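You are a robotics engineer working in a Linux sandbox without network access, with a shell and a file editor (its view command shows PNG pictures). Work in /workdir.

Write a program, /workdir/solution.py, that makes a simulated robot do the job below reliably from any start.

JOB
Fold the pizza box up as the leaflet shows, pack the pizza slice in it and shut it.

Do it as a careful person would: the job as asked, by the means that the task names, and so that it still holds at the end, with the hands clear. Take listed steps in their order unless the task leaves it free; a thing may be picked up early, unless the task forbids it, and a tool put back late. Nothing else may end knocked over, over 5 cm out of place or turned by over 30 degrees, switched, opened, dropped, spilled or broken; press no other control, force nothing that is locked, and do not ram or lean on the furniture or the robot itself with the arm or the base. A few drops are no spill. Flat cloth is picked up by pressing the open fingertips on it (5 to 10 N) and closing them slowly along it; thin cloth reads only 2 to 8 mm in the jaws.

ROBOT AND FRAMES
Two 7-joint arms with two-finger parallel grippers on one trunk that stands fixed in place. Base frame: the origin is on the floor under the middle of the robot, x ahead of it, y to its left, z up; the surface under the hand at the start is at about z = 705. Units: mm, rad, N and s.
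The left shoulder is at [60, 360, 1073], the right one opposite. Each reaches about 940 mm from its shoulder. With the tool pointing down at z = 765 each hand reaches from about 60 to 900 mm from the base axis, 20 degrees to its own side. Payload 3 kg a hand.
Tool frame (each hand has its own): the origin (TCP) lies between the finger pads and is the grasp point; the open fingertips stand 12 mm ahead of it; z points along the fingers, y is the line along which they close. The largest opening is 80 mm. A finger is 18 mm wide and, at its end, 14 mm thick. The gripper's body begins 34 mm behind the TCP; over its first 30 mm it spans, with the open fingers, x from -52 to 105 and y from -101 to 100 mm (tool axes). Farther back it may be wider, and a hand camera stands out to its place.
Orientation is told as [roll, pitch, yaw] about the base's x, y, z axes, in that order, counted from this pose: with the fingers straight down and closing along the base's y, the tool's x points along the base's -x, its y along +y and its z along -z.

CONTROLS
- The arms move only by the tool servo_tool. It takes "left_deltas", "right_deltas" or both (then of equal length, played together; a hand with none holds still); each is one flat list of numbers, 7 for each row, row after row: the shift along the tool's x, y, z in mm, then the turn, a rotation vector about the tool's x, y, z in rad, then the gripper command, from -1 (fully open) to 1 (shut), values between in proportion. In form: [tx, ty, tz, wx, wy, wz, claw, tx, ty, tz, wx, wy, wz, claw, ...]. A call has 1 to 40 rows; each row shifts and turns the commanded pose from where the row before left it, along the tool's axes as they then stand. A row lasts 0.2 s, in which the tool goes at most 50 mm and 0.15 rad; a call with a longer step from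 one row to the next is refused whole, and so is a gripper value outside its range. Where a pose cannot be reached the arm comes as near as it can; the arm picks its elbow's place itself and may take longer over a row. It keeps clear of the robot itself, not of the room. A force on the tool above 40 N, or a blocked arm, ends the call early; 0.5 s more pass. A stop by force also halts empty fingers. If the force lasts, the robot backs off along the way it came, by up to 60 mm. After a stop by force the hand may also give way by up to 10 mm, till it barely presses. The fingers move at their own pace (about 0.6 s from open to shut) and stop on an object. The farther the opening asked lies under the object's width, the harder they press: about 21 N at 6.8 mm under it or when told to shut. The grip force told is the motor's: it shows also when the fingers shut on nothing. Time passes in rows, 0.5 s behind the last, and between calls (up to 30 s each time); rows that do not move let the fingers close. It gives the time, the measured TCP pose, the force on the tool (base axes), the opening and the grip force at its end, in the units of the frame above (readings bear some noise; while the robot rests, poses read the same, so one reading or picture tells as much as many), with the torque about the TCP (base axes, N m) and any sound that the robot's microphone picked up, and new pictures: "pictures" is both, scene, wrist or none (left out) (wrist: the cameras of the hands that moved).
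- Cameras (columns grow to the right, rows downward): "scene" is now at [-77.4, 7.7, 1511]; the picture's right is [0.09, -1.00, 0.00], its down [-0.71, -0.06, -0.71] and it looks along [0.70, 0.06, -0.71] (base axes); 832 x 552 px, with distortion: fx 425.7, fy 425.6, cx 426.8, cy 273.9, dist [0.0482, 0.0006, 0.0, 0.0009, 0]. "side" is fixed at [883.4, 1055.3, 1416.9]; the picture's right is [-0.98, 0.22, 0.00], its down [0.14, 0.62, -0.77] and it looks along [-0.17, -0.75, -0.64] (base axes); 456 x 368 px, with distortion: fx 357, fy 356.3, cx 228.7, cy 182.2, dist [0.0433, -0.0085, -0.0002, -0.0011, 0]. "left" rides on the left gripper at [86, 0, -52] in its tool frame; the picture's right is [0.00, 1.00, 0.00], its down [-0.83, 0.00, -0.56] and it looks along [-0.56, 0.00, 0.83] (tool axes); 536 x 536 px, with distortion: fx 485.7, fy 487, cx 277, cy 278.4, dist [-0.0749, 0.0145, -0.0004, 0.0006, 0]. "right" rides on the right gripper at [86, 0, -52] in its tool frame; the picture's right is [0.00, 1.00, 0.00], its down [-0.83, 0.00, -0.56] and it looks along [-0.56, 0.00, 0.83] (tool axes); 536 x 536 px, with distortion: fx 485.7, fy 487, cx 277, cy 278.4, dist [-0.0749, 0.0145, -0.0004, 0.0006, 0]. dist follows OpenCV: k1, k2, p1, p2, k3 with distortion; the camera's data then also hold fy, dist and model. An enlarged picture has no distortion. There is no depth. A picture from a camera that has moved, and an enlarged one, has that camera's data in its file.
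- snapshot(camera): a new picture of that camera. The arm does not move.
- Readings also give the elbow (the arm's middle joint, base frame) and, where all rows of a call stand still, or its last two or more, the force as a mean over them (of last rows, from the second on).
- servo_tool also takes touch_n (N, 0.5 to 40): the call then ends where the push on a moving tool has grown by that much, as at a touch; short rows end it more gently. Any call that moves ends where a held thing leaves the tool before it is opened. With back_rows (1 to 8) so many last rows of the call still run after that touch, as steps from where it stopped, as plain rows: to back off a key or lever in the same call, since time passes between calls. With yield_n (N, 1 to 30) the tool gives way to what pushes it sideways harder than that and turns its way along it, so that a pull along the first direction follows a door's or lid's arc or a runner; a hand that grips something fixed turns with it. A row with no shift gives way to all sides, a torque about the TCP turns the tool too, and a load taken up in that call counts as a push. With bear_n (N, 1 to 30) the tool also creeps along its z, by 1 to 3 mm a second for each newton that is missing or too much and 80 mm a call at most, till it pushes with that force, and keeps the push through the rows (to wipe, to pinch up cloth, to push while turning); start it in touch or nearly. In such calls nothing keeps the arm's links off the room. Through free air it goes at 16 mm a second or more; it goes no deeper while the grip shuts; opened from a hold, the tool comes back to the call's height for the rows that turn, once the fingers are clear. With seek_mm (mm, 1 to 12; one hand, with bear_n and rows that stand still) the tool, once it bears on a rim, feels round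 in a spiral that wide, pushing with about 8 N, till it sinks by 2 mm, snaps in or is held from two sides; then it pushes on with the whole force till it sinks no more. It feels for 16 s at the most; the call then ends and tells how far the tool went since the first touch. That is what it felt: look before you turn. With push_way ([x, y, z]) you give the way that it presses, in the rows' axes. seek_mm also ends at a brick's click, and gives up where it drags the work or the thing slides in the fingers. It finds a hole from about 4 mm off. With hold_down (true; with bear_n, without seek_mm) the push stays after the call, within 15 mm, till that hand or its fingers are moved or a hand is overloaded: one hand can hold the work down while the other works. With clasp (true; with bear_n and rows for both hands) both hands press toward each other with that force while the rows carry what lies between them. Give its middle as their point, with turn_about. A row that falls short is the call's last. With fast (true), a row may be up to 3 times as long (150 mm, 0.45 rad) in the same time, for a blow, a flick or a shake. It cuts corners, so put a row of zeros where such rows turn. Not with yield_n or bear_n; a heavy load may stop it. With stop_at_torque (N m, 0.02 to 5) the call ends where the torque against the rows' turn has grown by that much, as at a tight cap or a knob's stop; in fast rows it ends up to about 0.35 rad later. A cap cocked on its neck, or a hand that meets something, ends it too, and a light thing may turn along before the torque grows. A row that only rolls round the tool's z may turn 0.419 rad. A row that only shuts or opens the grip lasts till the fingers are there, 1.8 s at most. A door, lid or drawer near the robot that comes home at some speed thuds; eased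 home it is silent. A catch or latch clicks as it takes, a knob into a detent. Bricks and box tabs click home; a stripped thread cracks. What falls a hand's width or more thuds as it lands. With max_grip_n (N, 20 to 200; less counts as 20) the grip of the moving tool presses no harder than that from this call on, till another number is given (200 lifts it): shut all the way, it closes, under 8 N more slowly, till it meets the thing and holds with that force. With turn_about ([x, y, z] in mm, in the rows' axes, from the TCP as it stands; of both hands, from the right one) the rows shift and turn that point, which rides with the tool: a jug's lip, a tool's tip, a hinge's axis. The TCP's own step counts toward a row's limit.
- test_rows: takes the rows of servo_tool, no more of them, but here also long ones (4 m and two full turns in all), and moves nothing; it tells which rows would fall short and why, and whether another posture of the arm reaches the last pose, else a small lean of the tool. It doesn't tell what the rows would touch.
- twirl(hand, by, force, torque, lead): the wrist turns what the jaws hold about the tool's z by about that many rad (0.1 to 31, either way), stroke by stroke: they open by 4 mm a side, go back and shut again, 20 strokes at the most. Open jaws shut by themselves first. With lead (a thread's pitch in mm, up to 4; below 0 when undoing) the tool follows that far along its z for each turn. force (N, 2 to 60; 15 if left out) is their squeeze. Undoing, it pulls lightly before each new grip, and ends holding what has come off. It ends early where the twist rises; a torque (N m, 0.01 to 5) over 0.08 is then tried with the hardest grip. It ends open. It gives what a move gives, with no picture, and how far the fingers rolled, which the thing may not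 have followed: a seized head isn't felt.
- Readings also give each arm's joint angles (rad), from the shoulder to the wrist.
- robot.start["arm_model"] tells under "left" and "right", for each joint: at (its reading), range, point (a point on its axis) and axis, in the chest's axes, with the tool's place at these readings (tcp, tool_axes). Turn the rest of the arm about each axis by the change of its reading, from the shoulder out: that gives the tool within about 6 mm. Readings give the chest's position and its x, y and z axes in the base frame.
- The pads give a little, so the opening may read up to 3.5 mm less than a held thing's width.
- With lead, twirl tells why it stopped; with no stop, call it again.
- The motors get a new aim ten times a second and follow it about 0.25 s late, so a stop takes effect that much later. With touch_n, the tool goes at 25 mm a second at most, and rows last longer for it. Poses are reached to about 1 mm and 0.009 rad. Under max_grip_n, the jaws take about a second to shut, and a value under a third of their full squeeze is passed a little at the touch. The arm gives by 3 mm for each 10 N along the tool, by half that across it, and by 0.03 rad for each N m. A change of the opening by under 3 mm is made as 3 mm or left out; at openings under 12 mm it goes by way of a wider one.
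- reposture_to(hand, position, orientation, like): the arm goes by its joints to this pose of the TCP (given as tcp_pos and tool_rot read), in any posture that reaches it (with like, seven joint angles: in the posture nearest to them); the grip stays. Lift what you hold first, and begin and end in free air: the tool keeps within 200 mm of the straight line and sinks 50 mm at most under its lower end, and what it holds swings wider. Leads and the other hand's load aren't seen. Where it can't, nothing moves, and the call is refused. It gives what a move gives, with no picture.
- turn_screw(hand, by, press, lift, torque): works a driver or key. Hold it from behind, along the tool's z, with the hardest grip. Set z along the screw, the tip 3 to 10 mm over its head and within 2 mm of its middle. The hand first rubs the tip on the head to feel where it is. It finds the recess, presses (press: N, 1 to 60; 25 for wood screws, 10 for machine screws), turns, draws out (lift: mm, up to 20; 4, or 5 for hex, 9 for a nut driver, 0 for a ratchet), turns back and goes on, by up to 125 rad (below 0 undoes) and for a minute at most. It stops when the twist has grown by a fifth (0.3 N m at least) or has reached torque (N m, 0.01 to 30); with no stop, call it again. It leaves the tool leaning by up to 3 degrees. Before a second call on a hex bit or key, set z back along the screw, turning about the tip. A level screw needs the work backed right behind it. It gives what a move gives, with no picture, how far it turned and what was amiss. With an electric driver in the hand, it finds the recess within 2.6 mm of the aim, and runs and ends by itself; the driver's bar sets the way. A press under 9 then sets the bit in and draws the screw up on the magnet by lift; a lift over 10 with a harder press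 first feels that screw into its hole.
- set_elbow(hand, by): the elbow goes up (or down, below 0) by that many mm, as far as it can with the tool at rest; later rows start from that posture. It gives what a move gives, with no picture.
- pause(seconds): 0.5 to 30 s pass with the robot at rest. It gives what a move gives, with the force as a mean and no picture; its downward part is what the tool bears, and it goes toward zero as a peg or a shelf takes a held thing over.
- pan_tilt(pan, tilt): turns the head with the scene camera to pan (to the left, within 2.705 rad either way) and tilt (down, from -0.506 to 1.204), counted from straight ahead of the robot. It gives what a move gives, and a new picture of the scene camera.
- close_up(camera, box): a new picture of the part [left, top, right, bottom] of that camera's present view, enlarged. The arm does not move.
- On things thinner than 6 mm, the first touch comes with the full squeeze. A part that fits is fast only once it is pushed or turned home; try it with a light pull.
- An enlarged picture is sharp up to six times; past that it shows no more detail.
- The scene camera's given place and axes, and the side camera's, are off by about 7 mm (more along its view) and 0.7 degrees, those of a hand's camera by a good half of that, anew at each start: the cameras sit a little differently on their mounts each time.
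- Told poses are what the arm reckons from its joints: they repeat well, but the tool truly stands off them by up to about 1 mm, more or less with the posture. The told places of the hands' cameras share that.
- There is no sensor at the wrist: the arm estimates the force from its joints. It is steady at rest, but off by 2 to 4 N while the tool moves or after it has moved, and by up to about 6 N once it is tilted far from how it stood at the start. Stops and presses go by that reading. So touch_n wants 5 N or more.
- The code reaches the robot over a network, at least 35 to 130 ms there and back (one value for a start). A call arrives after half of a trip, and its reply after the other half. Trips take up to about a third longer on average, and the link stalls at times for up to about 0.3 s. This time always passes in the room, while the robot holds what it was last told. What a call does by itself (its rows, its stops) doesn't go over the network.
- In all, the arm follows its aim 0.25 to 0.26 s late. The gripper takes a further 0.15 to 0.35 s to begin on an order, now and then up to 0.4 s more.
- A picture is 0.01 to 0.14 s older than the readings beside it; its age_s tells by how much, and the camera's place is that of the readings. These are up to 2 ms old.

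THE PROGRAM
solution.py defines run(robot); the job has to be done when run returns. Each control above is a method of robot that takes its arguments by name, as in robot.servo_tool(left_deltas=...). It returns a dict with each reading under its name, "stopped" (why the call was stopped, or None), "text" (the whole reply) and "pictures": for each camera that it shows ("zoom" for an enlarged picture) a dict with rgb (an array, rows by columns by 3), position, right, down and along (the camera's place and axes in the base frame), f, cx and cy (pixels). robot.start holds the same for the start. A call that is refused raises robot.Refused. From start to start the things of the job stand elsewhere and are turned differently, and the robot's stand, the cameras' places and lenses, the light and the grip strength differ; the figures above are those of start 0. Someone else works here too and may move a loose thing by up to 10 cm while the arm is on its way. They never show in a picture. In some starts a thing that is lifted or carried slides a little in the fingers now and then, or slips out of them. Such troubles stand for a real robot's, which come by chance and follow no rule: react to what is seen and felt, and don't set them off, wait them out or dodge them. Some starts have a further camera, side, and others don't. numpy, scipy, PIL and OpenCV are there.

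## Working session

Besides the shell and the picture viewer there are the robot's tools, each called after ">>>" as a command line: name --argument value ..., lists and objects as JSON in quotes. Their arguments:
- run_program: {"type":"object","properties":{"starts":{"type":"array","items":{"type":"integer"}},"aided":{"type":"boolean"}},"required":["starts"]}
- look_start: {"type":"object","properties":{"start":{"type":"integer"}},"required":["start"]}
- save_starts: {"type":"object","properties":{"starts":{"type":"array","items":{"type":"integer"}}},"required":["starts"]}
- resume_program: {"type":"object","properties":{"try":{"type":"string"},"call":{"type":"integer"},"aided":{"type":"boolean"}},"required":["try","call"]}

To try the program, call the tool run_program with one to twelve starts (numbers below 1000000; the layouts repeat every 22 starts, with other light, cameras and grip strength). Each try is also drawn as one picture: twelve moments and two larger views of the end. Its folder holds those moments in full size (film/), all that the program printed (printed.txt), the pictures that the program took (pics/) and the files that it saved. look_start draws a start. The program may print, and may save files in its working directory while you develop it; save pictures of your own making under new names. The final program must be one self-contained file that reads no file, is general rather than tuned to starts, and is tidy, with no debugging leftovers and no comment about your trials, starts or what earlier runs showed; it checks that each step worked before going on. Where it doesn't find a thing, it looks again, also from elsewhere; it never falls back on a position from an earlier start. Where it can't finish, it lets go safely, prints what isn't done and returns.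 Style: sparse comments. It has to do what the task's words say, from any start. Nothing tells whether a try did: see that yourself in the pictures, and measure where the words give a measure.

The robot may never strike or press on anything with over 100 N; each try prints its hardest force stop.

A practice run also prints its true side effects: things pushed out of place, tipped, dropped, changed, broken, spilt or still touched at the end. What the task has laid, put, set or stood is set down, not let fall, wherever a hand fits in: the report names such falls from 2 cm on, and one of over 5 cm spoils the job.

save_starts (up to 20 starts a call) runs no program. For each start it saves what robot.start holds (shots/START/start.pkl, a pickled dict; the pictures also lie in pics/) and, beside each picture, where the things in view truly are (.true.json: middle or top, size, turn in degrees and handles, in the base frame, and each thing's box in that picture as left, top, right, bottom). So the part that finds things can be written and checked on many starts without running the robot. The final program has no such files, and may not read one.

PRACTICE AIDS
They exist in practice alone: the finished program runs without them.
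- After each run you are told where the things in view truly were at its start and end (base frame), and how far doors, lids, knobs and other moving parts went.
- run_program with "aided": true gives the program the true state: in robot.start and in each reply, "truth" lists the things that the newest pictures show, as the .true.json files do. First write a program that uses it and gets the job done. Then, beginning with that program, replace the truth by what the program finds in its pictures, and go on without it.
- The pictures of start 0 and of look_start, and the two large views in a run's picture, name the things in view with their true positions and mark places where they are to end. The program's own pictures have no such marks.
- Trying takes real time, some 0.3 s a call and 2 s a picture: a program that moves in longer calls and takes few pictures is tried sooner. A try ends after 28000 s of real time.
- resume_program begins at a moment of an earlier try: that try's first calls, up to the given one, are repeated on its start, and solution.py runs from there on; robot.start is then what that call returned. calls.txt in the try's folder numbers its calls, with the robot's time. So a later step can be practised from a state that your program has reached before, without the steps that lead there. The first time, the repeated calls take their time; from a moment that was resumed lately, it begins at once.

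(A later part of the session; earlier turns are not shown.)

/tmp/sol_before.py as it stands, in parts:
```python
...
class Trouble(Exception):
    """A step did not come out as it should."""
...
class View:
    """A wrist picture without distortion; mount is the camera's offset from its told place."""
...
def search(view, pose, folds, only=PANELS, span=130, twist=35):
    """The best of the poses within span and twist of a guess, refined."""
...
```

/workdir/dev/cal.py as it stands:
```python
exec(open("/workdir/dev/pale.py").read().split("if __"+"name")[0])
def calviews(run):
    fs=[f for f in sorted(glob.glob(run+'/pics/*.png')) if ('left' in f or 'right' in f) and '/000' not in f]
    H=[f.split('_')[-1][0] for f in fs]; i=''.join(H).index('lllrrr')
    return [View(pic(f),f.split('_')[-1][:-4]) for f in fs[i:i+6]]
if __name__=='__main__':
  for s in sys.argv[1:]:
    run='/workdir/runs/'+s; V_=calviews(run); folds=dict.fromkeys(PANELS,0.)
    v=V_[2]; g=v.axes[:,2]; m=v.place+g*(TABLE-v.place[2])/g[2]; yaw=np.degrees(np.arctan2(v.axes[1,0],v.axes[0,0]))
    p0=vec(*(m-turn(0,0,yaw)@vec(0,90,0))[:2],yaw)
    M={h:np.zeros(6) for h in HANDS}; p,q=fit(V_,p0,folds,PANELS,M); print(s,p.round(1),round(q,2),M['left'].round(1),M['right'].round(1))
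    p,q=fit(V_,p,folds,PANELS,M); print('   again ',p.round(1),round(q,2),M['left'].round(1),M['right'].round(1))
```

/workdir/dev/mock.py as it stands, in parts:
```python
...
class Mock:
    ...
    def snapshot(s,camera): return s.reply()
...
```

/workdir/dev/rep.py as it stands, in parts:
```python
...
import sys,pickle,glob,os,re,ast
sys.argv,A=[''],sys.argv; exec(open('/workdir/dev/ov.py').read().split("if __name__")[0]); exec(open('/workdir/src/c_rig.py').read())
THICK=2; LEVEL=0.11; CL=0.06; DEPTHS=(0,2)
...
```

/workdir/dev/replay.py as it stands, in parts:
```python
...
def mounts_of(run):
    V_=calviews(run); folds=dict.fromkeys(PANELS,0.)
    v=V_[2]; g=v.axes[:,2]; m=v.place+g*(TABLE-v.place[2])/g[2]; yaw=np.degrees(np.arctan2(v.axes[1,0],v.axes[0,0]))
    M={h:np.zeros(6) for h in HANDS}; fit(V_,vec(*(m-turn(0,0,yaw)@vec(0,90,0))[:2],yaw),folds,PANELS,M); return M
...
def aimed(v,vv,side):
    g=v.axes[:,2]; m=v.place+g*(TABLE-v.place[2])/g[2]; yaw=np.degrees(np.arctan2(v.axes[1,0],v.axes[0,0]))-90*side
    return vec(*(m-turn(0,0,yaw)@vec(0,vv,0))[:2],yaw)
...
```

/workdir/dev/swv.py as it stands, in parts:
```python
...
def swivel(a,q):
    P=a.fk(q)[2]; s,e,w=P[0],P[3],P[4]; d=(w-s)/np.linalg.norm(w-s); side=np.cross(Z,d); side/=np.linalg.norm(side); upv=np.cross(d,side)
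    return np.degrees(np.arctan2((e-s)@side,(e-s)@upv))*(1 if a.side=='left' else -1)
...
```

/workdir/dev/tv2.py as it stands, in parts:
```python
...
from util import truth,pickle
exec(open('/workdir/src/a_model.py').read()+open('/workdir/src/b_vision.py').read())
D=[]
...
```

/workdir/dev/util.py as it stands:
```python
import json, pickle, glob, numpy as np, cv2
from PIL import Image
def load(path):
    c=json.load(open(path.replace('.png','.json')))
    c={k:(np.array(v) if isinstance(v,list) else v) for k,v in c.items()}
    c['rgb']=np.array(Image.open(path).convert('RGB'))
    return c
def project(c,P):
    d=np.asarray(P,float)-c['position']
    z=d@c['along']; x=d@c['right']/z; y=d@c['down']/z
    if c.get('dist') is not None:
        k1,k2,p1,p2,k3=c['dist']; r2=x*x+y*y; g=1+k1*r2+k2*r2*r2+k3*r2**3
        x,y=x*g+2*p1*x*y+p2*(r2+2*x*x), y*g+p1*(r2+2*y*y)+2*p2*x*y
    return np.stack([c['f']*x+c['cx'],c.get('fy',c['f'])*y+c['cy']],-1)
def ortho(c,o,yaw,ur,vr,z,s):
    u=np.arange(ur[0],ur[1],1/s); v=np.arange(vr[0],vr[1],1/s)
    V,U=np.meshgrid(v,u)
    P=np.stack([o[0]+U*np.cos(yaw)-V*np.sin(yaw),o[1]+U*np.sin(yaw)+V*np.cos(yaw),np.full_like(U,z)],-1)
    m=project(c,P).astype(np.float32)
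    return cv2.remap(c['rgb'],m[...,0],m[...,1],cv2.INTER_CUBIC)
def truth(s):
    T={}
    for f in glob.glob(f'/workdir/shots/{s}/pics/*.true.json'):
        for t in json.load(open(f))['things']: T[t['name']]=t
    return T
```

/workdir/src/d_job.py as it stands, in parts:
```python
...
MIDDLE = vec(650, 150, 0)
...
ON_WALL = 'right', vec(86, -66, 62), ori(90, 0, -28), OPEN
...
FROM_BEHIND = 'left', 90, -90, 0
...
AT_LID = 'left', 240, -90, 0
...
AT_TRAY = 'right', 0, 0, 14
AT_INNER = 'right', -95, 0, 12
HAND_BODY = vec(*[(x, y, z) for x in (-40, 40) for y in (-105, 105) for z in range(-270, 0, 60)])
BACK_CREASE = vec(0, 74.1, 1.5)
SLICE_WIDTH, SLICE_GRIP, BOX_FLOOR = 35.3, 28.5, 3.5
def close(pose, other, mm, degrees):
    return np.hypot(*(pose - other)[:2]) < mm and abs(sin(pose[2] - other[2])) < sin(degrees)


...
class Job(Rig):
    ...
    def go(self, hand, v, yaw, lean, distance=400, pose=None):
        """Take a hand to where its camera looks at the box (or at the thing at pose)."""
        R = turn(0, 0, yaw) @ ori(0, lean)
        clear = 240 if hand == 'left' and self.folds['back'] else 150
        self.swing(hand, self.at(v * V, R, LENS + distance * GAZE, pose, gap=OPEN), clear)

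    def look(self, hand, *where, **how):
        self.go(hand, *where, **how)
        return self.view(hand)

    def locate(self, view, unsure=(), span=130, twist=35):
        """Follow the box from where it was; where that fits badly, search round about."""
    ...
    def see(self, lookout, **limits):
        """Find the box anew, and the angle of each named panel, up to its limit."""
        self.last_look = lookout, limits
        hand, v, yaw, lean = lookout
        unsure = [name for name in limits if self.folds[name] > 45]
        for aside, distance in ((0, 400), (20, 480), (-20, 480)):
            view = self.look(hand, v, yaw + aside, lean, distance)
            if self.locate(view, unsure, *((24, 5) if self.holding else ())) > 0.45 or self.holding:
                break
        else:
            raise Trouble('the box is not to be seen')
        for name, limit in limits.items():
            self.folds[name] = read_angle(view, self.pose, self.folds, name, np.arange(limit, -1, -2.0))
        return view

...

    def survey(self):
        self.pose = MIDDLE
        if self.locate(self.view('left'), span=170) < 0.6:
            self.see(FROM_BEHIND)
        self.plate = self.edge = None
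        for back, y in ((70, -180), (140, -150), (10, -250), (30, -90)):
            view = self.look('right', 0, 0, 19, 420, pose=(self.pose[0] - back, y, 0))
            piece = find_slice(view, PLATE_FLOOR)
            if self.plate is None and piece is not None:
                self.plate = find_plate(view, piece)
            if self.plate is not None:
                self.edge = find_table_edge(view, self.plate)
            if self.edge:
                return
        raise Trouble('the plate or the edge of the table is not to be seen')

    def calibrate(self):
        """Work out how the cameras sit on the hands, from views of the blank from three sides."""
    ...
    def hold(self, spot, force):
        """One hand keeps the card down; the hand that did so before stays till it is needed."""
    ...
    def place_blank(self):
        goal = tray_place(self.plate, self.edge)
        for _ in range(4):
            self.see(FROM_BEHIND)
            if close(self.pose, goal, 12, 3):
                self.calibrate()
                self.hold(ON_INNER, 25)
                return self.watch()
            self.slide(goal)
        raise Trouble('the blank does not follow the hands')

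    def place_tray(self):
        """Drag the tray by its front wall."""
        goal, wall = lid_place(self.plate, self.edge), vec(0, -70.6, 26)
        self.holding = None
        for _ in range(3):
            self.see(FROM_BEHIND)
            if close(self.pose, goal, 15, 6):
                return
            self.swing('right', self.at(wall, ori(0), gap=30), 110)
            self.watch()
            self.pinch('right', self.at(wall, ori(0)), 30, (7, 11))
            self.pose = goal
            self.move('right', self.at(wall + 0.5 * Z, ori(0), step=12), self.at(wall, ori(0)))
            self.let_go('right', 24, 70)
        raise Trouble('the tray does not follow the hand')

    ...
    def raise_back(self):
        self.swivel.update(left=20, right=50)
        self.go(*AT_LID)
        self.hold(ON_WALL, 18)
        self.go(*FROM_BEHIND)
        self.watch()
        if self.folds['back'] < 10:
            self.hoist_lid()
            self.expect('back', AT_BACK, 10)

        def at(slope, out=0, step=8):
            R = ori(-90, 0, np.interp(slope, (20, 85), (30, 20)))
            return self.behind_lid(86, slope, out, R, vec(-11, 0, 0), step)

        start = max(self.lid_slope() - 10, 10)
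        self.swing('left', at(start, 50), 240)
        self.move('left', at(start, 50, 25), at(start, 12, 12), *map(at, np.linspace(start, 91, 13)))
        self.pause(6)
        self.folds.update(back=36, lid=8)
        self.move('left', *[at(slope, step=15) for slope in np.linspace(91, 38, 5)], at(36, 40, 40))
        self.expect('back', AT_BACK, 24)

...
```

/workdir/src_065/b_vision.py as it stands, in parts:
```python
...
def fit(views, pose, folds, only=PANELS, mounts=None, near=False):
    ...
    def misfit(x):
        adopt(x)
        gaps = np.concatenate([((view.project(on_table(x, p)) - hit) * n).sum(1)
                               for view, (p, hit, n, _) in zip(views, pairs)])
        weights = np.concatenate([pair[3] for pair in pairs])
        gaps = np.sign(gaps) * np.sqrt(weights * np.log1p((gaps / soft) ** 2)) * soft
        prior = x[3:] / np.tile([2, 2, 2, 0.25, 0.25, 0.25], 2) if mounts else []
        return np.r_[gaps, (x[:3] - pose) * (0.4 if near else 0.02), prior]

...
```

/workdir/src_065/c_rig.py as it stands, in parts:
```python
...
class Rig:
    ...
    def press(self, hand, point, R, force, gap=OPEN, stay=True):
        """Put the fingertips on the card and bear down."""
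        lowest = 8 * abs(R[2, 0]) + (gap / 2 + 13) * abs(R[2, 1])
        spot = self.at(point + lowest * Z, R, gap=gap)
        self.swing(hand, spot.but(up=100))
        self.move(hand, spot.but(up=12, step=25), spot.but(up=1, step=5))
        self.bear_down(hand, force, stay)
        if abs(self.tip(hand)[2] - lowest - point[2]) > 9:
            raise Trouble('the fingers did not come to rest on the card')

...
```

>>> resume_program --try "066_start209" --call 190 --aided false

```text
start 209: the program ran to its end; ended at 451 s after 3 calls; force stops 1, the hardest at 40 N; side effects: none; picture: runs/067_start209/film.png
truly, at the start (base frame, mm): pizza box middle [656.0, 188.0, 706.0], turned -5.0 degrees; pizza slice middle [664.0, -178.0, 726.0], turned -74.0 degrees; pizza box inside top [656.0, 189.0, 708.0], turned -5.0 degrees; pizza plate middle [669.0, -177.0, 714.0], turned -74.0 degrees; pizza box inner wall middle [641.0, 19.0, 706.0], turned to -0.0 degrees (shut 90.0, open 0.0); pizza box left back ear middle [559.0, 297.0, 706.0], turned to 0.0 degrees (shut 90.0, open 0.0); pizza box back wall middle [665.0, 291.0, 706.0], turned to -0.0 degrees (shut 90.0, open 0.0); pizza box wall top middle [644.0, 52.0, 706.0], turned to -0.0 degrees (shut 90.0, open 0.0); pizza box left side middle [550.0, 197.0, 706.0], turned to -0.0 degrees (shut 90.0, open 0.0); pizza box left lid wing middle [580.0, 401.0, 706.0], turned to 0.0 degrees (shut 90.0, open 0.0); pizza box lid middle [674.0, 389.0, 706.0], turned to 0.0 degrees (shut 90.0, open 0.0); pizza box left front ear middle [541.0, 97.0, 706.0], turned to -0.0 degrees (shut 90.0, open 0.0); pizza box front wall middle [647.0, 84.0, 706.0], turned to -0.0 degrees (shut 90.0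, open 0.0); pizza box right back ear middle [770.0, 278.0, 706.0], turned to 0.0 degrees (shut 90.0, open 0.0); pizza box right side middle [762.0, 178.0, 706.0], turned to -0.0 degrees (shut 90.0, open 0.0); pizza box right lid wing middle [768.0, 384.0, 706.0], turned to 0.0 degrees (shut 90.0, open 0.0)
truly, at the end (base frame, mm): pizza box middle [547.0, 173.0, 707.0], turned 1.0 degrees; pizza slice middle [664.0, -178.0, 726.0], turned -74.0 degrees; pizza box inside top [547.0, 175.0, 708.0], turned 1.0 degrees; pizza box inner wall middle [548.0, 31.0, 741.0], turned to 4.6 degrees (shut 90.0, open 0.0); pizza box left front ear middle [499.0, 100.0, 737.0], turned to 85.5 degrees (shut 90.0, open 0.0); pizza box right front ear middle [596.0, 101.0, 737.0], turned to 85.5 degrees (shut 90.0, open 0.0); pizza box right back ear middle [594.0, 246.0, 737.0], turned to 87.1 degrees (shut 90.0, open 0.0); pizza box left back ear middle [498.0, 245.0, 737.0], turned to 87.6 degrees (shut 90.0, open 0.0); pizza box wall top middle [548.0, 39.0, 710.0], turned to 70.7 degrees (shut 90.0, open 0.0); pizza box lid middle [545.0, 376.0, 706.0], turned to -0.0 degrees (shut 90.0, open 0.0); pizza box front wall middle [548.0, 69.0, 707.0], turned to 0.1 degrees (shut 90.0, open 0.0); pizza box back wall middle [546.0, 277.0, 707.0], turned to 0.0 degrees (shut 90.0, open 0.0); pizza box right lid wing middle [639.0, 380.0, 707.0], turned to 0.1 degrees (shut 90.0, open 0.0); pizza box left lid wing middle [450.0, 378.0, 707.0], turned to 0.1 degrees (shut 90.0, open 0.0); pizza box left side middle [469.0, 172.0, 736.0], turned to 88.0 degrees (shut 90.0, open 0.0); pizza box right side middle [625.0, 174.0, 736.0], turned to 87.3 degrees (shut 90.0, open 0.0)
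truly, parts that move: pizza box inner wall turns from 90 (shut) to 0 (open) degrees: -0 at the start, -0 to 16.6 on the way, 4.6 at the end; pizza box left back ear turns from 90 (shut) to 0 (open) degrees: 0 at the start, -27.8 to 148 on the way, 87.6 at the end; pizza box back wall turns from 90 (shut) to 0 (open) degrees: -0 at the start, -3.6 to 0.9 on the way, 0 at the end; pizza box wall top turns from 90 (shut) to 0 (open) degrees: -0 at the start, -0.2 to 120.9 on the way, 70.7 at the end; pizza box left side turns from 90 (shut) to 0 (open) degrees: -0 at the start, -1.5 to 148.4 on the way, 88 at the end; pizza box left lid wing turns from 90 (shut) to 0 (open) degrees: 0 at the start, 0 to 0.1 on the way, 0.1 at the end; pizza box lid turns from 90 (shut) to 0 (open) degrees: 0 at the start, 0 to 2.6 on the way, -0 at the end; pizza box left front ear turns from 90 (shut) to 0 (open) degrees: -0 at the start, -27.8 to 144.6 on the way, 85.5 at the end
t: 449.0
left_tcp_pos: [545.9, 342.0, 954.9]
left_tool_rot: [0.0, -0.41, -1.573]
left_contact_force: [-0.6, 0.6, -2.0]
left_wrist_torque: [-0.11, -0.03, 0.07]
left_finger_gap: 79.8
left_gripper_force: 0.0
left_joint angles: [-1.616, 0.817, 1.555, 2.382, -0.555, 0.853, -1.236]
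left_elbow: [132.0, 595.1, 1288.1]
right_tcp_pos: [545.9, 29.2, 954.7]
right_tool_rot: [0.182, 0.003, 0.012]
right_contact_force: [-1.4, -1.7, 1.2]
right_wrist_torque: [0.09, -0.08, -0.08]
right_finger_gap: 16.8
right_gripper_force: 0.2
right_joint angles: [0.38, 0.319, 0.281, 2.005, 0.093, 0.726, 0.565]
right_elbow: [213.9, -274.0, 1347.8]
left joints allow a turn about the tool's z of: [2.793, -4.014]
right joints allow a turn about the tool's z of: [1.571, -4.887]
chest position: [0.1, 0.1, 1073.0]
chest axes: [[1.0, 0.0, -0.0001], [0.0, 1.0, -0.0001], [0.0001, 0.0001, 1.0]]
stops so far: 1, the hardest at 40 N
t: 450.6
left_tcp_pos: [546.3, 341.9, 954.6]
left_tool_rot: [0.0, -0.412, -1.573]
left_contact_force: [-0.6, 0.7, -1.6]
left_mean force: [-0.56, 0.73, -1.61]
left_wrist_torque: [-0.13, -0.02, 0.08]
left_finger_gap: 79.8
left_gripper_force: 0.0
left_joint angles: [-1.614, 0.819, 1.553, 2.381, -0.555, 0.853, -1.237]
left_elbow: [132.0, 595.1, 1288.1]
right_tcp_pos: [545.9, 29.2, 954.7]
right_tool_rot: [0.182, 0.003, 0.012]
right_contact_force: [-1.5, -1.8, 1.1]
right_mean force: [-1.55, -1.82, 1.12]
right_wrist_torque: [0.09, -0.09, -0.08]
right_finger_gap: 16.8
right_gripper_force: 0.0
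right_joint angles: [0.38, 0.321, 0.281, 2.004, 0.093, 0.726, 0.565]
right_elbow: [213.9, -274.0, 1347.8]
chest position: [0.0, 0.0, 1073.0]
chest axes: [[1.0, 0.0, 0.0], [0.0, 1.0, 0.0], [0.0, 0.0, 1.0]]
stops so far: 1, the hardest at 40 N
```

```bash
cd /workdir && src/mk && ls runs | tail -2
```

```text
066_start211
067_start209
```

```bash
cd /workdir && cat > solution.py <<'E'
def run(robot):
    print(robot.start['text'])
    robot.snapshot(camera='side'); robot.snapshot(camera='scene')
E
```

```text
(no output)
```

>>> resume_program --try "066_start209" --call 188 --aided false

```text
start 209: the program ran to its end; ended at 445 s after 2 calls; force stops 1, the hardest at 40 N; side effects: slice box inner is still touched; slice box lid is still touched; picture: runs/068_start209/film.png
truly, at the start (base frame, mm): pizza box middle [656.0, 188.0, 706.0], turned -5.0 degrees; pizza slice middle [664.0, -178.0, 726.0], turned -74.0 degrees; pizza box inside top [656.0, 189.0, 708.0], turned -5.0 degrees; pizza plate middle [669.0, -177.0, 714.0], turned -74.0 degrees; pizza box inner wall middle [641.0, 19.0, 706.0], turned to -0.0 degrees (shut 90.0, open 0.0); pizza box left back ear middle [559.0, 297.0, 706.0], turned to 0.0 degrees (shut 90.0, open 0.0); pizza box back wall middle [665.0, 291.0, 706.0], turned to -0.0 degrees (shut 90.0, open 0.0); pizza box wall top middle [644.0, 52.0, 706.0], turned to -0.0 degrees (shut 90.0, open 0.0); pizza box left side middle [550.0, 197.0, 706.0], turned to -0.0 degrees (shut 90.0, open 0.0); pizza box left lid wing middle [580.0, 401.0, 706.0], turned to 0.0 degrees (shut 90.0, open 0.0); pizza box lid middle [674.0, 389.0, 706.0], turned to 0.0 degrees (shut 90.0, open 0.0); pizza box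 left front ear middle [541.0, 97.0, 706.0], turned to -0.0 degrees (shut 90.0, open 0.0); pizza box front wall middle [647.0, 84.0, 706.0], turned to -0.0 degrees (shut 90.0, open 0.0); pizza box right back ear middle [770.0, 278.0, 706.0], turned to 0.0 degrees (shut 90.0, open 0.0); pizza box right side middle [762.0, 178.0, 706.0], turned to -0.0 degrees (shut 90.0, open 0.0); pizza box right lid wing middle [768.0, 384.0, 706.0], turned to 0.0 degrees (shut 90.0, open 0.0)
truly, at the end (base frame, mm): pizza box middle [547.0, 173.0, 707.0], turned 1.0 degrees; pizza slice middle [664.0, -178.0, 726.0], turned -74.0 degrees; pizza box inside top [547.0, 174.0, 708.0], turned 1.0 degrees; pizza box inner wall middle [548.0, 32.0, 742.0], turned to 7.6 degrees (shut 90.0, open 0.0); pizza box lid middle [545.0, 375.0, 706.0], turned to 0.0 degrees (shut 90.0, open 0.0); pizza box wall top middle [548.0, 38.0, 710.0], turned to 71.4 degrees (shut 90.0, open 0.0); pizza box front wall middle [548.0, 69.0, 706.0], turned to -0.0 degrees (shut 90.0, open 0.0); pizza box back wall middle [546.0, 276.0, 706.0], turned to -0.0 degrees (shut 90.0, open 0.0); pizza box left front ear middle [499.0, 99.0, 737.0], turned to 85.5 degrees (shut 90.0, open 0.0); pizza box right front ear middle [596.0, 100.0, 737.0], turned to 85.5 degrees (shut 90.0, open 0.0); pizza box right lid wing middle [639.0, 379.0, 707.0], turned to 0.1 degrees (shut 90.0, open 0.0); pizza box left lid wing middle [450.0, 377.0, 707.0], turned to 0.1 degrees (shut 90.0, open 0.0); pizza box right back ear middle [594.0, 245.0, 737.0], turned to 87.1 degrees (shut 90.0, open 0.0); pizza box left back ear middle [498.0, 244.0, 737.0], turned to 87.6 degrees (shut 90.0, open 0.0); pizza box lid flap middle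 [544.0, 469.0, 707.0], turned to 0.0 degrees (shut 90.0, open 0.0); pizza box left side middle [469.0, 172.0, 736.0], turned to 88.0 degrees (shut 90.0, open 0.0)
truly, parts that move: pizza box inner wall turns from 90 (shut) to 0 (open) degrees: -0 at the start, -0 to 16.6 on the way, 7.6 at the end; pizza box left back ear turns from 90 (shut) to 0 (open) degrees: 0 at the start, -27.8 to 148 on the way, 87.6 at the end; pizza box back wall turns from 90 (shut) to 0 (open) degrees: -0 at the start, -3.6 to 0.9 on the way, -0 at the end; pizza box wall top turns from 90 (shut) to 0 (open) degrees: -0 at the start, -0.2 to 120.9 on the way, 71.4 at the end; pizza box left side turns from 90 (shut) to 0 (open) degrees: -0 at the start, -1.5 to 148.4 on the way, 88 at the end; pizza box left lid wing turns from 90 (shut) to 0 (open) degrees: 0 at the start, 0 to 0.1 on the way, 0.1 at the end; pizza box lid turns from 90 (shut) to 0 (open) degrees: 0 at the start, 0 to 2.6 on the way, 0 at the end; pizza box left front ear turns from 90 (shut) to 0 (open) degrees: -0 at the start, -27.8 to 144.6 on the way, 85.5 at the end
t: 445.0
left_tcp_pos: [546.5, 342.3, 723.1]
left_tool_rot: [0.0, -0.412, -1.573]
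left_contact_force: [0.5, -2.2, -0.1]
left_wrist_torque: [0.17, 0.03, 0.11]
left_finger_gap: 79.8
left_gripper_force: 0.0
left_joint angles: [-1.127, 1.031, 0.855, 2.264, -0.906, 0.447, -1.187]
left_elbow: [245.0, 603.1, 1189.1]
right_tcp_pos: [547.0, 28.0, 760.5]
right_tool_rot: [0.183, 0.003, 0.012]
right_contact_force: [0.0, -2.0, 0.7]
right_wrist_torque: [0.23, 0.0, 0.03]
right_finger_gap: 3.0
right_gripper_force: 28.8
right_joint angles: [0.429, 0.716, 0.223, 1.974, 0.026, 0.367, 0.555]
right_elbow: [295.9, -232.0, 1258.8]
right joints allow a turn about the tool's z of: [2.094, -4.887]
chest position: [-0.1, 0.0, 1073.0]
chest axes: [[1.0, 0.0, 0.0001], [0.0, 1.0, 0.0], [-0.0001, 0.0, 1.0]]
stops so far: 1, the hardest at 40 N
stopped in row 5 (left hand): the force on the tool passed its limit at 40 N (the readings are from after the stop); the commanded pose is now the measured one
```

```bash
cd /workdir && src/mk && ls runs/068*/pics | tail -6
```

```text
229_side.json
229_side.png
230_scene.json
230_scene.png
```

```bash
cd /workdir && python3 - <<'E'
import glob,re,collections,numpy as np
S=collections.defaultdict(list)
for f in glob.glob('runs/063*/trace.txt')+glob.glob('runs/053*/trace.txt'):
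    step=None; prev=''
    for l in open(f):
        if l.startswith('STEP'): step=int(l.split()[1])
        if 'bear<bear_down' in l and 'press<' in prev:
            m=re.search(r'([lr]) tip ([-\d.,]+)',l); S[step,m.group(1),round(float(m.group(2).split(',')[1])/20)*20].append(float(m.group(2).split(',')[2]))
        prev=l
for k in sorted(S): print(k,len(S[k]),round(min(S[k]),1),round(max(S[k]),1))
for n,l in(('inner',15),('end',18),('lid',24),('tray',25),('wall',28)): print(n,round(8*np.sin(np.radians(l))+(62 if n=='wall' else 3),1),end='; ')
print(3+8*np.sin(np.radians(15)))
E
sed -n 1,12p dev/mock2.py | cut -c1-200; ls shots | wc -l
```

```text
(1, 'l', 220) 24 2.8 3.8
(1, 'r', -180) 2 4.6 5.2
(1, 'r', -160) 20 4.3 6.1
(1, 'r', -100) 24 4.4 6.5
(2, 'r', -160) 9 5.0 5.5
(4, 'r', -180) 20 4.9 6.6
(6, 'l', 160) 20 6.5 6.9
(10, 'r', 160) 20 5.5 7.9
(11, 'r', 160) 1 6.3 6.3
(14, 'r', -60) 20 64.4 66.2
(16, 'r', -60) 21 63.1 65.8
inner 5.1; end 5.5; lid 6.3; tray 6.4; wall 65.8; 5.070552360820166
"""python3 dev/mock2.py START... : kinematic dry run of src/*.py; prints the tight margins of each step"""
import sys,os,types; sys.path.insert(0,'/workdir/dev')
os.environ['OMP_NUM_THREADS']='1'; os.environ['OPENBLAS_NUM_THREADS']='1'
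from mock import *
from util import truth
import json
EDGE={0:480,6:535,17:568,21:480}
try: EDGE.update({int(k):v for k,v in json.load(open('/workdir/dev/edges.json')).items()})
except Exception: pass
def dry(start,verbose=False,only=None):
    m=types.ModuleType('sol'); exec(''.join(open(f'/workdir/src/{n}.py').read() for n in('a_model','b_vision','c_rig','d_job')),m.__dict__)
    m.R0=m.DOWN; m.rpy=lambda r:Rot.from_euler('xyz',r).as_matrix()@m.DOWN
80
```

```bash
cd /workdir && cp -r src src_066 && python3 - <<'E'
p='src/d_job.py'; s=open(p).read()
def rep(a,b):
    global s
    assert s.count(a)==1,a; s=s.replace(a,b)
rep('''AT_INNER = 'right', -95, 0, 12
''','''AT_INNER = 'right', -95, 0, 12
GLANCES = (0, 400), (20, 480), (-20, 480)  # turned aside, and from how far
''')
rep("for aside, distance in ((0, 400), (20, 480), (-20, 480)):","for aside, distance in GLANCES:")
rep('''    def survey(self):
        self.pose = MIDDLE
        if self.locate(self.view('left'), span=170) < 0.6:
            self.see(FROM_BEHIND)
''','''    def find_blank(self):
        """The blank's known size also tells how far the left camera sits off along its view."""
        hand, v, yaw, lean = FROM_BEHIND
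        for aside, distance in GLANCES:
            view, mounts = self.look(hand, v, yaw + aside, lean, distance), dict(self.mounts)
            pose, quality = fit([view], search(view, self.pose, self.folds)[0], self.folds, PANELS, mounts)
            if quality > 0.6:
                self.pose, self.mounts = pose, mounts
                return
        raise Trouble('the blank is not to be seen')

    def survey(self):
        self.pose = MIDDLE
        if self.locate(self.view('left'), span=170) < 0.6:
            self.find_blank()
''')
rep('''        for _ in range(4):
            self.see(FROM_BEHIND)
            if close(self.pose, goal, 12, 3):
                self.calibrate()
''','''        for _ in range(4):
            self.find_blank()
            if close(self.pose, goal, 12, 3):
                self.calibrate()
''')
rep('''        self.swivel.update(left=20, right=50)
        self.go(*AT_LID)
        self.hold(ON_WALL, 18)
''','''        self.holding = None
        self.swivel.update(left=20, right=30)
        self.go(*AT_LID)
        self.see(AT_TRAY)
        self.swivel['right'] = 50
        self.hold(ON_WALL, 18)
''')
open(p,'w').write(s)
p='src/c_rig.py'; s=open(p).read()
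rep("lowest - point[2]) > 9:","lowest - point[2]) > 5:")
open(p,'w').write(s)
E
cat > dev/bench5.py <<'E'
exec(open("/workdir/dev/replay.py").read().split("if __"+"name")[0])
from multiprocessing import Pool
import time
cv2.setNumThreads(1)
def one(run):
    rng=np.random.default_rng(int(run[-2:].strip('t'))); M=mounts_of(run); folds=dict.fromkeys(PANELS,0.); out=[]
    f=[f for f in sorted(glob.glob(run+'/pics/*_left.png')) if '/000' not in f][1]
    v=View(pic(f),'left',M['left']); p0=search(v,aimed(v,90,0),folds)[0]
    for d in(-22,-14,0,14,22):
        P=pic(f); P['position']=np.array(P['position'])+np.array(P['along'])*(M['left'][2]-d); v=View(P,'left'); m={h:np.zeros(6) for h in HANDS}; t=time.time()
        g=p0+rng.uniform(-1,1,3)*(70,70,20)
        p,q=fit([v],search(v,g,folds)[0],folds,PANELS,m); out.append(f'{d}:{m["left"][2]:.0f} e{np.hypot(*(p-p0)[:2]):.0f}/{abs(p-p0)[2]:.1f} q{q:.2f}')
    return run[-3:],' | '.join(out),round(time.time()-t,1)
for r in Pool(2).map(one,sorted(glob.glob('/workdir/runs/066*'))): print(*r)
E
OMP_NUM_THREADS=1 python3 dev/bench5.py
```

```text
200 -22:-15 e13/0.3 q1.00 | -14:-10 e9/0.3 q1.00 | 0:-1 e6/0.3 q1.00 | 14:7 e11/0.3 q1.00 | 22:12 e16/0.2 q1.00 1.6
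201 -22:-13 e16/0.4 q1.00 | -14:-9 e11/0.4 q1.00 | 0:0 e4/0.4 q1.00 | 14:9 e7/0.5 q1.00 | 22:13 e12/0.5 q1.00 1.5
202 -22:-14 e15/0.5 q1.00 | -14:-9 e11/0.5 q1.00 | 0:-0 e5/0.5 q1.00 | 14:8 e9/0.5 q1.00 | 22:13 e13/0.5 q1.00 1.6
203 -22:-15 e12/0.3 q1.00 | -14:-10 e7/0.3 q1.00 | 0:-1 e1/0.3 q1.00 | 14:8 e9/0.2 q1.00 | 22:13 e14/0.2 q1.00 1.6
204 -22:-14 e16/0.2 q0.97 | -14:-8 e12/0.2 q0.97 | 0:1 e3/0.2 q0.98 | 14:9 e5/0.2 q0.98 | 22:14 e10/0.3 q0.98 1.4
205 -22:-16 e13/0.8 q1.00 | -14:-11 e9/0.7 q1.00 | 0:-2 e4/0.8 q1.00 | 14:7 e10/0.9 q1.00 | 22:12 e15/0.9 q1.00 1.4
206 -22:-14 e14/0.5 q1.00 | -14:-9 e9/0.5 q1.00 | 0:-0 e3/0.5 q1.00 | 14:9 e9/0.5 q1.00 | 22:14 e14/0.5 q1.00 1.4
207 -22:-14 e14/0.0 q1.00 | -14:-9 e9/0.0 q1.00 | 0:-1 e1/0.1 q1.00 | 14:8 e8/0.2 q1.00 | 22:13 e13/0.2 q1.00 1.7
208 -22:-13 e16/0.1 q1.00 | -14:-8 e12/0.1 q1.00 | 0:1 e4/0.1 q1.00 | 14:10 e6/0.1 q1.00 | 22:14 e11/0.1 q1.00 1.6
209 -22:-14 e16/0.8 q1.00 | -14:-8 e11/0.8 q1.00 | 0:1 e4/0.8 q1.00 | 14:9 e7/0.8 q1.00 | 22:14 e11/0.8 q1.00 1.4
210 -22:-12 e16/0.3 q1.00 | -14:-7 e11/0.3 q1.00 | 0:2 e3/0.3 q1.00 | 14:11 e6/0.3 q1.00 | 22:15 e11/0.3 q1.00 1.6
211 -22:-14 e14/0.4 q1.00 | -14:-9 e10/0.4 q1.00 | 0:0 e3/0.4 q1.00 | 14:9 e8/0.4 q1.00 | 22:14 e13/0.4 q1.00 1.8
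```

```bash
cd /workdir && python3 - <<'E'
def edit(p,*pairs):
    s=open(p).read()
    for a,b in pairs:
        assert s.count(a)==1,a; s=s.replace(a,b)
    open(p,'w').write(s)
edit('src/b_vision.py',("np.tile([2, 2, 2, 0.25, 0.25, 0.25], 2)","np.tile([2, 2, 5, 0.25, 0.25, 0.25], 2)"))
edit('src/d_job.py',('''                self.calibrate()
''','''                self.calibrate()
                self.last_look = FROM_BEHIND, {}
'''))
E
OMP_NUM_THREADS=1 python3 dev/bench5.py | head -6; python3 dev/cal.py $(cd runs; ls -d 066*) | grep -v again | cut -c1-120; sed -n 12,60p dev/mock2.py | cut -c1-220
```

```text
200 -22:-22 e6/0.3 q1.00 | -14:-15 e6/0.3 q1.00 | 0:-2 e6/0.3 q1.00 | 14:11 e7/0.3 q1.00 | 22:18 e8/0.3 q1.00 1.7
201 -22:-19 e6/0.4 q1.00 | -14:-12 e5/0.4 q1.00 | 0:0 e4/0.4 q1.00 | 14:13 e3/0.4 q1.00 | 22:20 e3/0.4 q1.00 1.3
202 -22:-21 e7/0.5 q1.00 | -14:-13 e6/0.5 q1.00 | 0:-0 e5/0.5 q1.00 | 14:12 e5/0.5 q1.00 | 22:20 e5/0.5 q1.00 1.5
203 -22:-22 e1/0.3 q1.00 | -14:-15 e0/0.3 q1.00 | 0:-2 e2/0.3 q1.00 | 14:11 e4/0.3 q1.00 | 22:18 e5/0.3 q1.00 1.4
204 -22:-19 e7/0.2 q0.97 | -14:-12 e6/0.2 q0.97 | 0:1 e4/0.2 q0.98 | 14:14 e2/0.2 q0.98 | 22:21 e1/0.2 q0.98 1.3
205 -22:-23 e4/0.8 q1.00 | -14:-15 e4/0.8 q1.00 | 0:-3 e5/0.8 q1.00 | 14:10 e6/0.8 q1.00 | 22:17 e7/0.8 q1.00 1.3
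066_start200 [561.  173.6   2.2] 0.99 [ 1.9  0.7 -1.4 -0.2  0.3 -0.2] [-2.9 -0.8  0.4 -0.1  0.3 -0.5]
066_start201 [541.6 204.1  -2.7] 0.91 [ 1.4 -3.5 -2.9 -0.1  0.4 -0.2] [-0.9 -3.6  7.6 -0.4  0.2 -0.5]
066_start202 [525.3 183.6  -1. ] 1.0 [-2.  -1.8  1.6  0.1 -0.2  0.5] [-0.3  1.3  0.6 -0.3 -0.4  0.1]
066_start203 [521.9 224.6  -2. ] 0.99 [-0.8  1.6  6.7 -0.2  0.1 -0.3] [-0.4  4.1  2.3 -0.2  0.1  0.2]
066_start204 [617.1 160.2  -1.7] 0.93 [-1.1 -3.3  2.9  0.2 -0.   0.2] [-1.7  0.1 -0.3  0.2 -0.3 -0.1]
066_start205 [ 5.509e+02  1.741e+02 -2.000e-01] 0.95 [ 1.4  0.6 -0.6 -0.6  0.4 -0.6] [ 1.8  1.2  9.1 -0.4 -0.1 -0.1]
066_start206 [5.282e+02 1.805e+02 3.000e-01] 0.99 [ 0.8 -0.2  5.6  0.2  0.2 -0.5] [ 1.4  2.5  0.3 -0.1  0.3 -0.2]
066_start207 [ 5.464e+02  1.722e+02 -3.000e-01] 0.94 [ 2.9 -1.6 -1.1 -0.7 -0.3 -0.3] [ 1.3 -0.1  3.4 -0.  -0.2 -0.3]
066_start208 [526.4 235.3  -9.2] 1.0 [ 3.6 -2.8  0.4 -0.3 -0.1  0.1] [-2.6  0.4  1.6  0.2  0.1  0.5]
066_start209 [ 5.445e+02  1.749e+02 -5.000e-01] 1.0 [ 0.3 -2.9 13.1  0.4  0.4 -0.7] [-0.9  1.5 -0.  -0.   0.3  0.1]
066_start210 [524.1 242.1 -11.3] 1.0 [-1.2 -2.5 -1.1 -0.2  0.3 -0.2] [-2.3 -2.  -8.7 -0.2  0.2  0.2]
066_start211 [534.5 181.5   0.7] 1.0 [ 3.4 -1.3  2.7  0.2 -0.1  0.5] [ 3.4  2.2 -3.3 -0.1 -0.  -0.2]
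    m.R0=m.DOWN; m.rpy=lambda r:Rot.from_euler('xyz',r).as_matrix()@m.DOWN
    r=Mock(start,m); r.quiet=True; T=truth(start%22); r.plate=np.array(T['pizza plate']['centre'][:2]); b=T['pizza box']; sl=T['pizza slice']
    edge=EDGE.get(start%22,r.plate[0]-210); true=m.vec(*b['centre'][:2],b['yaw']); job=m.Job(r); job.pose=true
    class G:
        a=property(lambda s:job.folds); B=property(lambda s:m.frame(job.pose)[0]); o=property(lambda s:m.frame(job.pose)[1])
    r.g=G(); st=dict(n=0,packed=False,gap=None,seen=0)
    check=r.check; note=r.note
    def note2(k,v,w=''):
        if k not in r.worst or v<r.worst[k][0]:
            f=sys._getframe(); N=[]
            while f:
                if f.f_code.co_filename=='<string>': N.append(f.f_code.co_name)
                f=f.f_back
            note(k,v,w+'@'+'<'.join([n for n in N if n not in('play','move','<lambda>','stand_up','look')][:2]))
    r.note=note2
    def check2(D):
        check(D)
        for h in r.arm:
            r.note(h[0]+'q13',2.1-np.abs(r.q[h][[0,2]]).max())
            p,R=r.pose[h]; P=box_pts(hand_boxes(r.gap[h]),60)@R.T+p; C,rad=r.arm[h].spheres(r.q[h]); P=np.vstack([P,C]); rad=np.r_[np.zeros(len(P)-len(C)),rad]
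            r.note('leaf',(np.maximum(np.maximum(edge+455+0.2*(P[:,2]-705)-P[:,0],P[:,2]-970),130-P[:,1])-rad).min())
            r.note('junk',(np.maximum(np.maximum(edge+260-P[:,0],P[:,2]-903),P[:,1]-(r.plate[1]-200))-rad).min())
    r.check=check2; rep=r.reposture_to
    def rep2(hand,**k):
        q=r.q[hand]; x=rep(hand,**k); st['rep']=st.get('rep','')+hand[0]; r.t+=3
        mid=r.arm[hand].fk((q+r.q[hand])/2)[0]; r.note('dev',30-np.linalg.norm(mid-r.pose[hand][0])); return x
    r.reposture_to=rep2
    if not verbose: r.pts={}
    job.view=lambda h:None
    def locate(view,only=(),span=0,twist=0):
        if st['seen']<1: job.pose=true
        st['seen']+=1; return True
    job.locate=locate
    m.fit=lambda v,p,*a:(p,1); m.agreement=lambda *a:1
    m.read_angle=lambda v,p,f,n,a:{'near':88,'far':88}.get(n,f[n]) if f[n]>80 else f[n]
    m.find_slice=lambda v,fl:m.vec(*job.pose[:2],job.pose[2]) if st['packed'] else (None if fl==3 else m.vec(*sl['centre'][:2],sl['yaw']+90))
    m.find_plate=lambda *a:r.plate; m.find_table_edge=lambda *v:edge
    def force(h): st['n']+=1; return (0 if st['n']%5==1 else 99)*m.EDGES[st.get('name','top')][1]
    job.force=force; pry=job.pry
    job.bear_down=lambda *a:None
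    def pry2(h,n,*a): st['name']=n; st['n']=0; pry(h,n,*a)
    job.pry=pry2; job.clicks=1; r.start['right_gripper_force']=3
    job.gap=lambda h:9.4 if job.folds['front']>40 and h=='right' else 2.7
    sd=job.set_down
    def sd2(p): sd(p); st['packed']=True
    job.set_down=sd2
    lim={'arms':15,'ltab':8,'rtab':8,'lreach':12,'rreach':12,'llim':4,'rlim':4,'plate':8,'lerr':-1,'rerr':-1,'lhop':-15,'rhop':-15,'leaf':25,'junk':20,'dev':0,'lq13':0,'rq13':0}
    if verbose: lim.update(lbox=4,rbox=4)
    out=[]; poses=[]
```

```bash
cd /workdir && sed -n 60,80p dev/mock2.py | cut -c1-240; python3 - <<'E'
s=open('/workdir/dev/mock2.py').read()
s=s.replace("f'/workdir/src/{n}.py'","f'/workdir/{os.environ.get(\"SRC\",\"src\")}/{n}.py'").replace("m.fit=lambda v,p,*a:(p,1);","m.fit=m.search=lambda v,p,*a:(p,1);")
open('/workdir/dev/mock2.py','w').write(s)
E
for S in src_066 src; do echo == $S; SRC=$S timeout 280 python3 dev/mock2.py 2 3 6 12 17 2>&1 | cut -c1-420; done
```

```text
    out=[]; poses=[]
    for i,(name,step) in enumerate(job.steps()):
        t0=r.t
        if i==15: pl=r.plate; r.plate=None; job.plate=pl; m.find_plate=lambda *a:pl; r.check=check
        step()
        bad=' '.join(f"{k}={v[0]:.0f}{'('+v[1]+')' if v[1] else ''}" for k,v in sorted(r.worst.items()) if k in lim and v[0]<lim[k]+(10 if verbose and lim[k]>0 else 0))
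        if verbose: print(f'{name[:22]:22s} {r.t-t0:4.0f}s',st.pop('rep',''),bad)
        elif bad: out.append(f'{i}:{bad}')
        if i in(1,10): poses.append(tuple(int(x) for x in job.pose))
        r.worst={}
    print(start,round(edge),*poses,f't={r.t:.0f}',len(st.get('rep','')),'; '.join(out),flush=True)
if __name__=='__main__':
    for s in sys.argv[1:]: dry(int(s),len(sys.argv)==2)
== src_066
2 467 (570, 170, 0) (600, 75, 5) t=871 23 1:lq13=-0(@swing<go); 11:arms=15(15-15@push<fold_wing); 12:arms=15(15-15@push<fold_wing); 13:arms=0(rblock@pry<fold_flap)
3 427 (530, 200, -2) (575, 100, 5) t=864 20 1:lq13=-0(@swing<go); 11:arms=15(15-15@push<fold_wing); 12:arms=15(15-15@push<fold_wing); 13:arms=0(rblock@pry<fold_flap)
6 535 (615, 155, 0) (640, 65, 5) t=833 10 11:arms=15(15-15@push<fold_wing); 12:arms=15(15-15@push<fold_wing); 13:arms=0(rblock@pry<fold_flap)
12 355 (520, 240, -12) (550, 140, 5) t=858 18 11:arms=15(15-15@push<fold_wing); 12:arms=15(15-15@push<fold_wing); 13:arms=0(rblock@pry<fold_flap); 14:lq13=-0(@pinch<hoist_lid)
17 568 (635, 150, -2) (655, 65, 5) t=869 22 4:plate=6(@press<hold); 5:plate=6(@swing<pinch); 6:plate=6(@swing<press); 7:rreach=12(@fold_ear); 11:arms=15(15-15@push<fold_wing); 12:arms=15(15-15@push<fold_wing); 13:arms=0(rblock@pry<fold_flap)
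== src
2 467 (570, 170, 0) (600, 75, 5) t=873 22 1:lq13=-0(@swing<go); 11:arms=15(15-15@push<fold_wing); 12:arms=15(15-15@push<fold_wing); 13:arms=0(rblock@pry<fold_flap)
3 427 (530, 200, -2) (575, 100, 5) t=869 20 1:lq13=-0(@swing<go); 11:arms=15(15-15@push<fold_wing); 12:arms=15(15-15@push<fold_wing); 13:arms=0(rblock@pry<fold_flap)
6 535 (615, 155, 0) (640, 65, 5) t=850 14 11:arms=15(15-15@push<fold_wing); 12:arms=15(15-15@push<fold_wing); 13:arms=0(rblock@pry<fold_flap)
12 355 (520, 240, -12) (550, 140, 5) t=863 18 11:arms=15(15-15@push<fold_wing); 12:arms=15(15-15@push<fold_wing); 13:arms=0(rblock@pry<fold_flap); 14:lq13=-0(@pinch<hoist_lid)
17 568 (635, 150, -2) (655, 65, 5) t=883 25 4:plate=6(@press<hold); 5:plate=6(@swing<pinch); 6:plate=6(@swing<press); 7:rreach=12(@fold_ear); 11:arms=15(15-15@push<fold_wing); 12:arms=15(15-15@push<fold_wing); 13:arms=0(rblock@pry<fold_flap)
```

```bash
cd /workdir && (timeout 550 python3 dev/mock2.py 0 1 4 5 7 8 9 10 > /tmp/a.txt 2>&1 & timeout 550 python3 dev/mock2.py 11 13 14 15 16 18 19 20 21 > /tmp/b.txt 2>&1; wait); cat /tmp/a.txt /tmp/b.txt | python3 -c "
import sys,re
for l in sys.stdin: print(l.split()[0],re.findall(r'1[456]:[^;\n]*',l))"; (cat src/dbg.py; echo "OPT.update(fix=False,trace=())") > src/t.py; src/mk t
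```

```text
0 []
1 []
4 []
5 []
7 []
8 ['14:lq13=-1(@raise_back)']
9 []
10 ['14:llim=3(q1@raise_back) lq13=-1(@raise_back)']
11 []
13 ['14:lq13=-1(@raise_back)']
14 []
15 []
16 []
18 []
19 []
20 []
21 []
```

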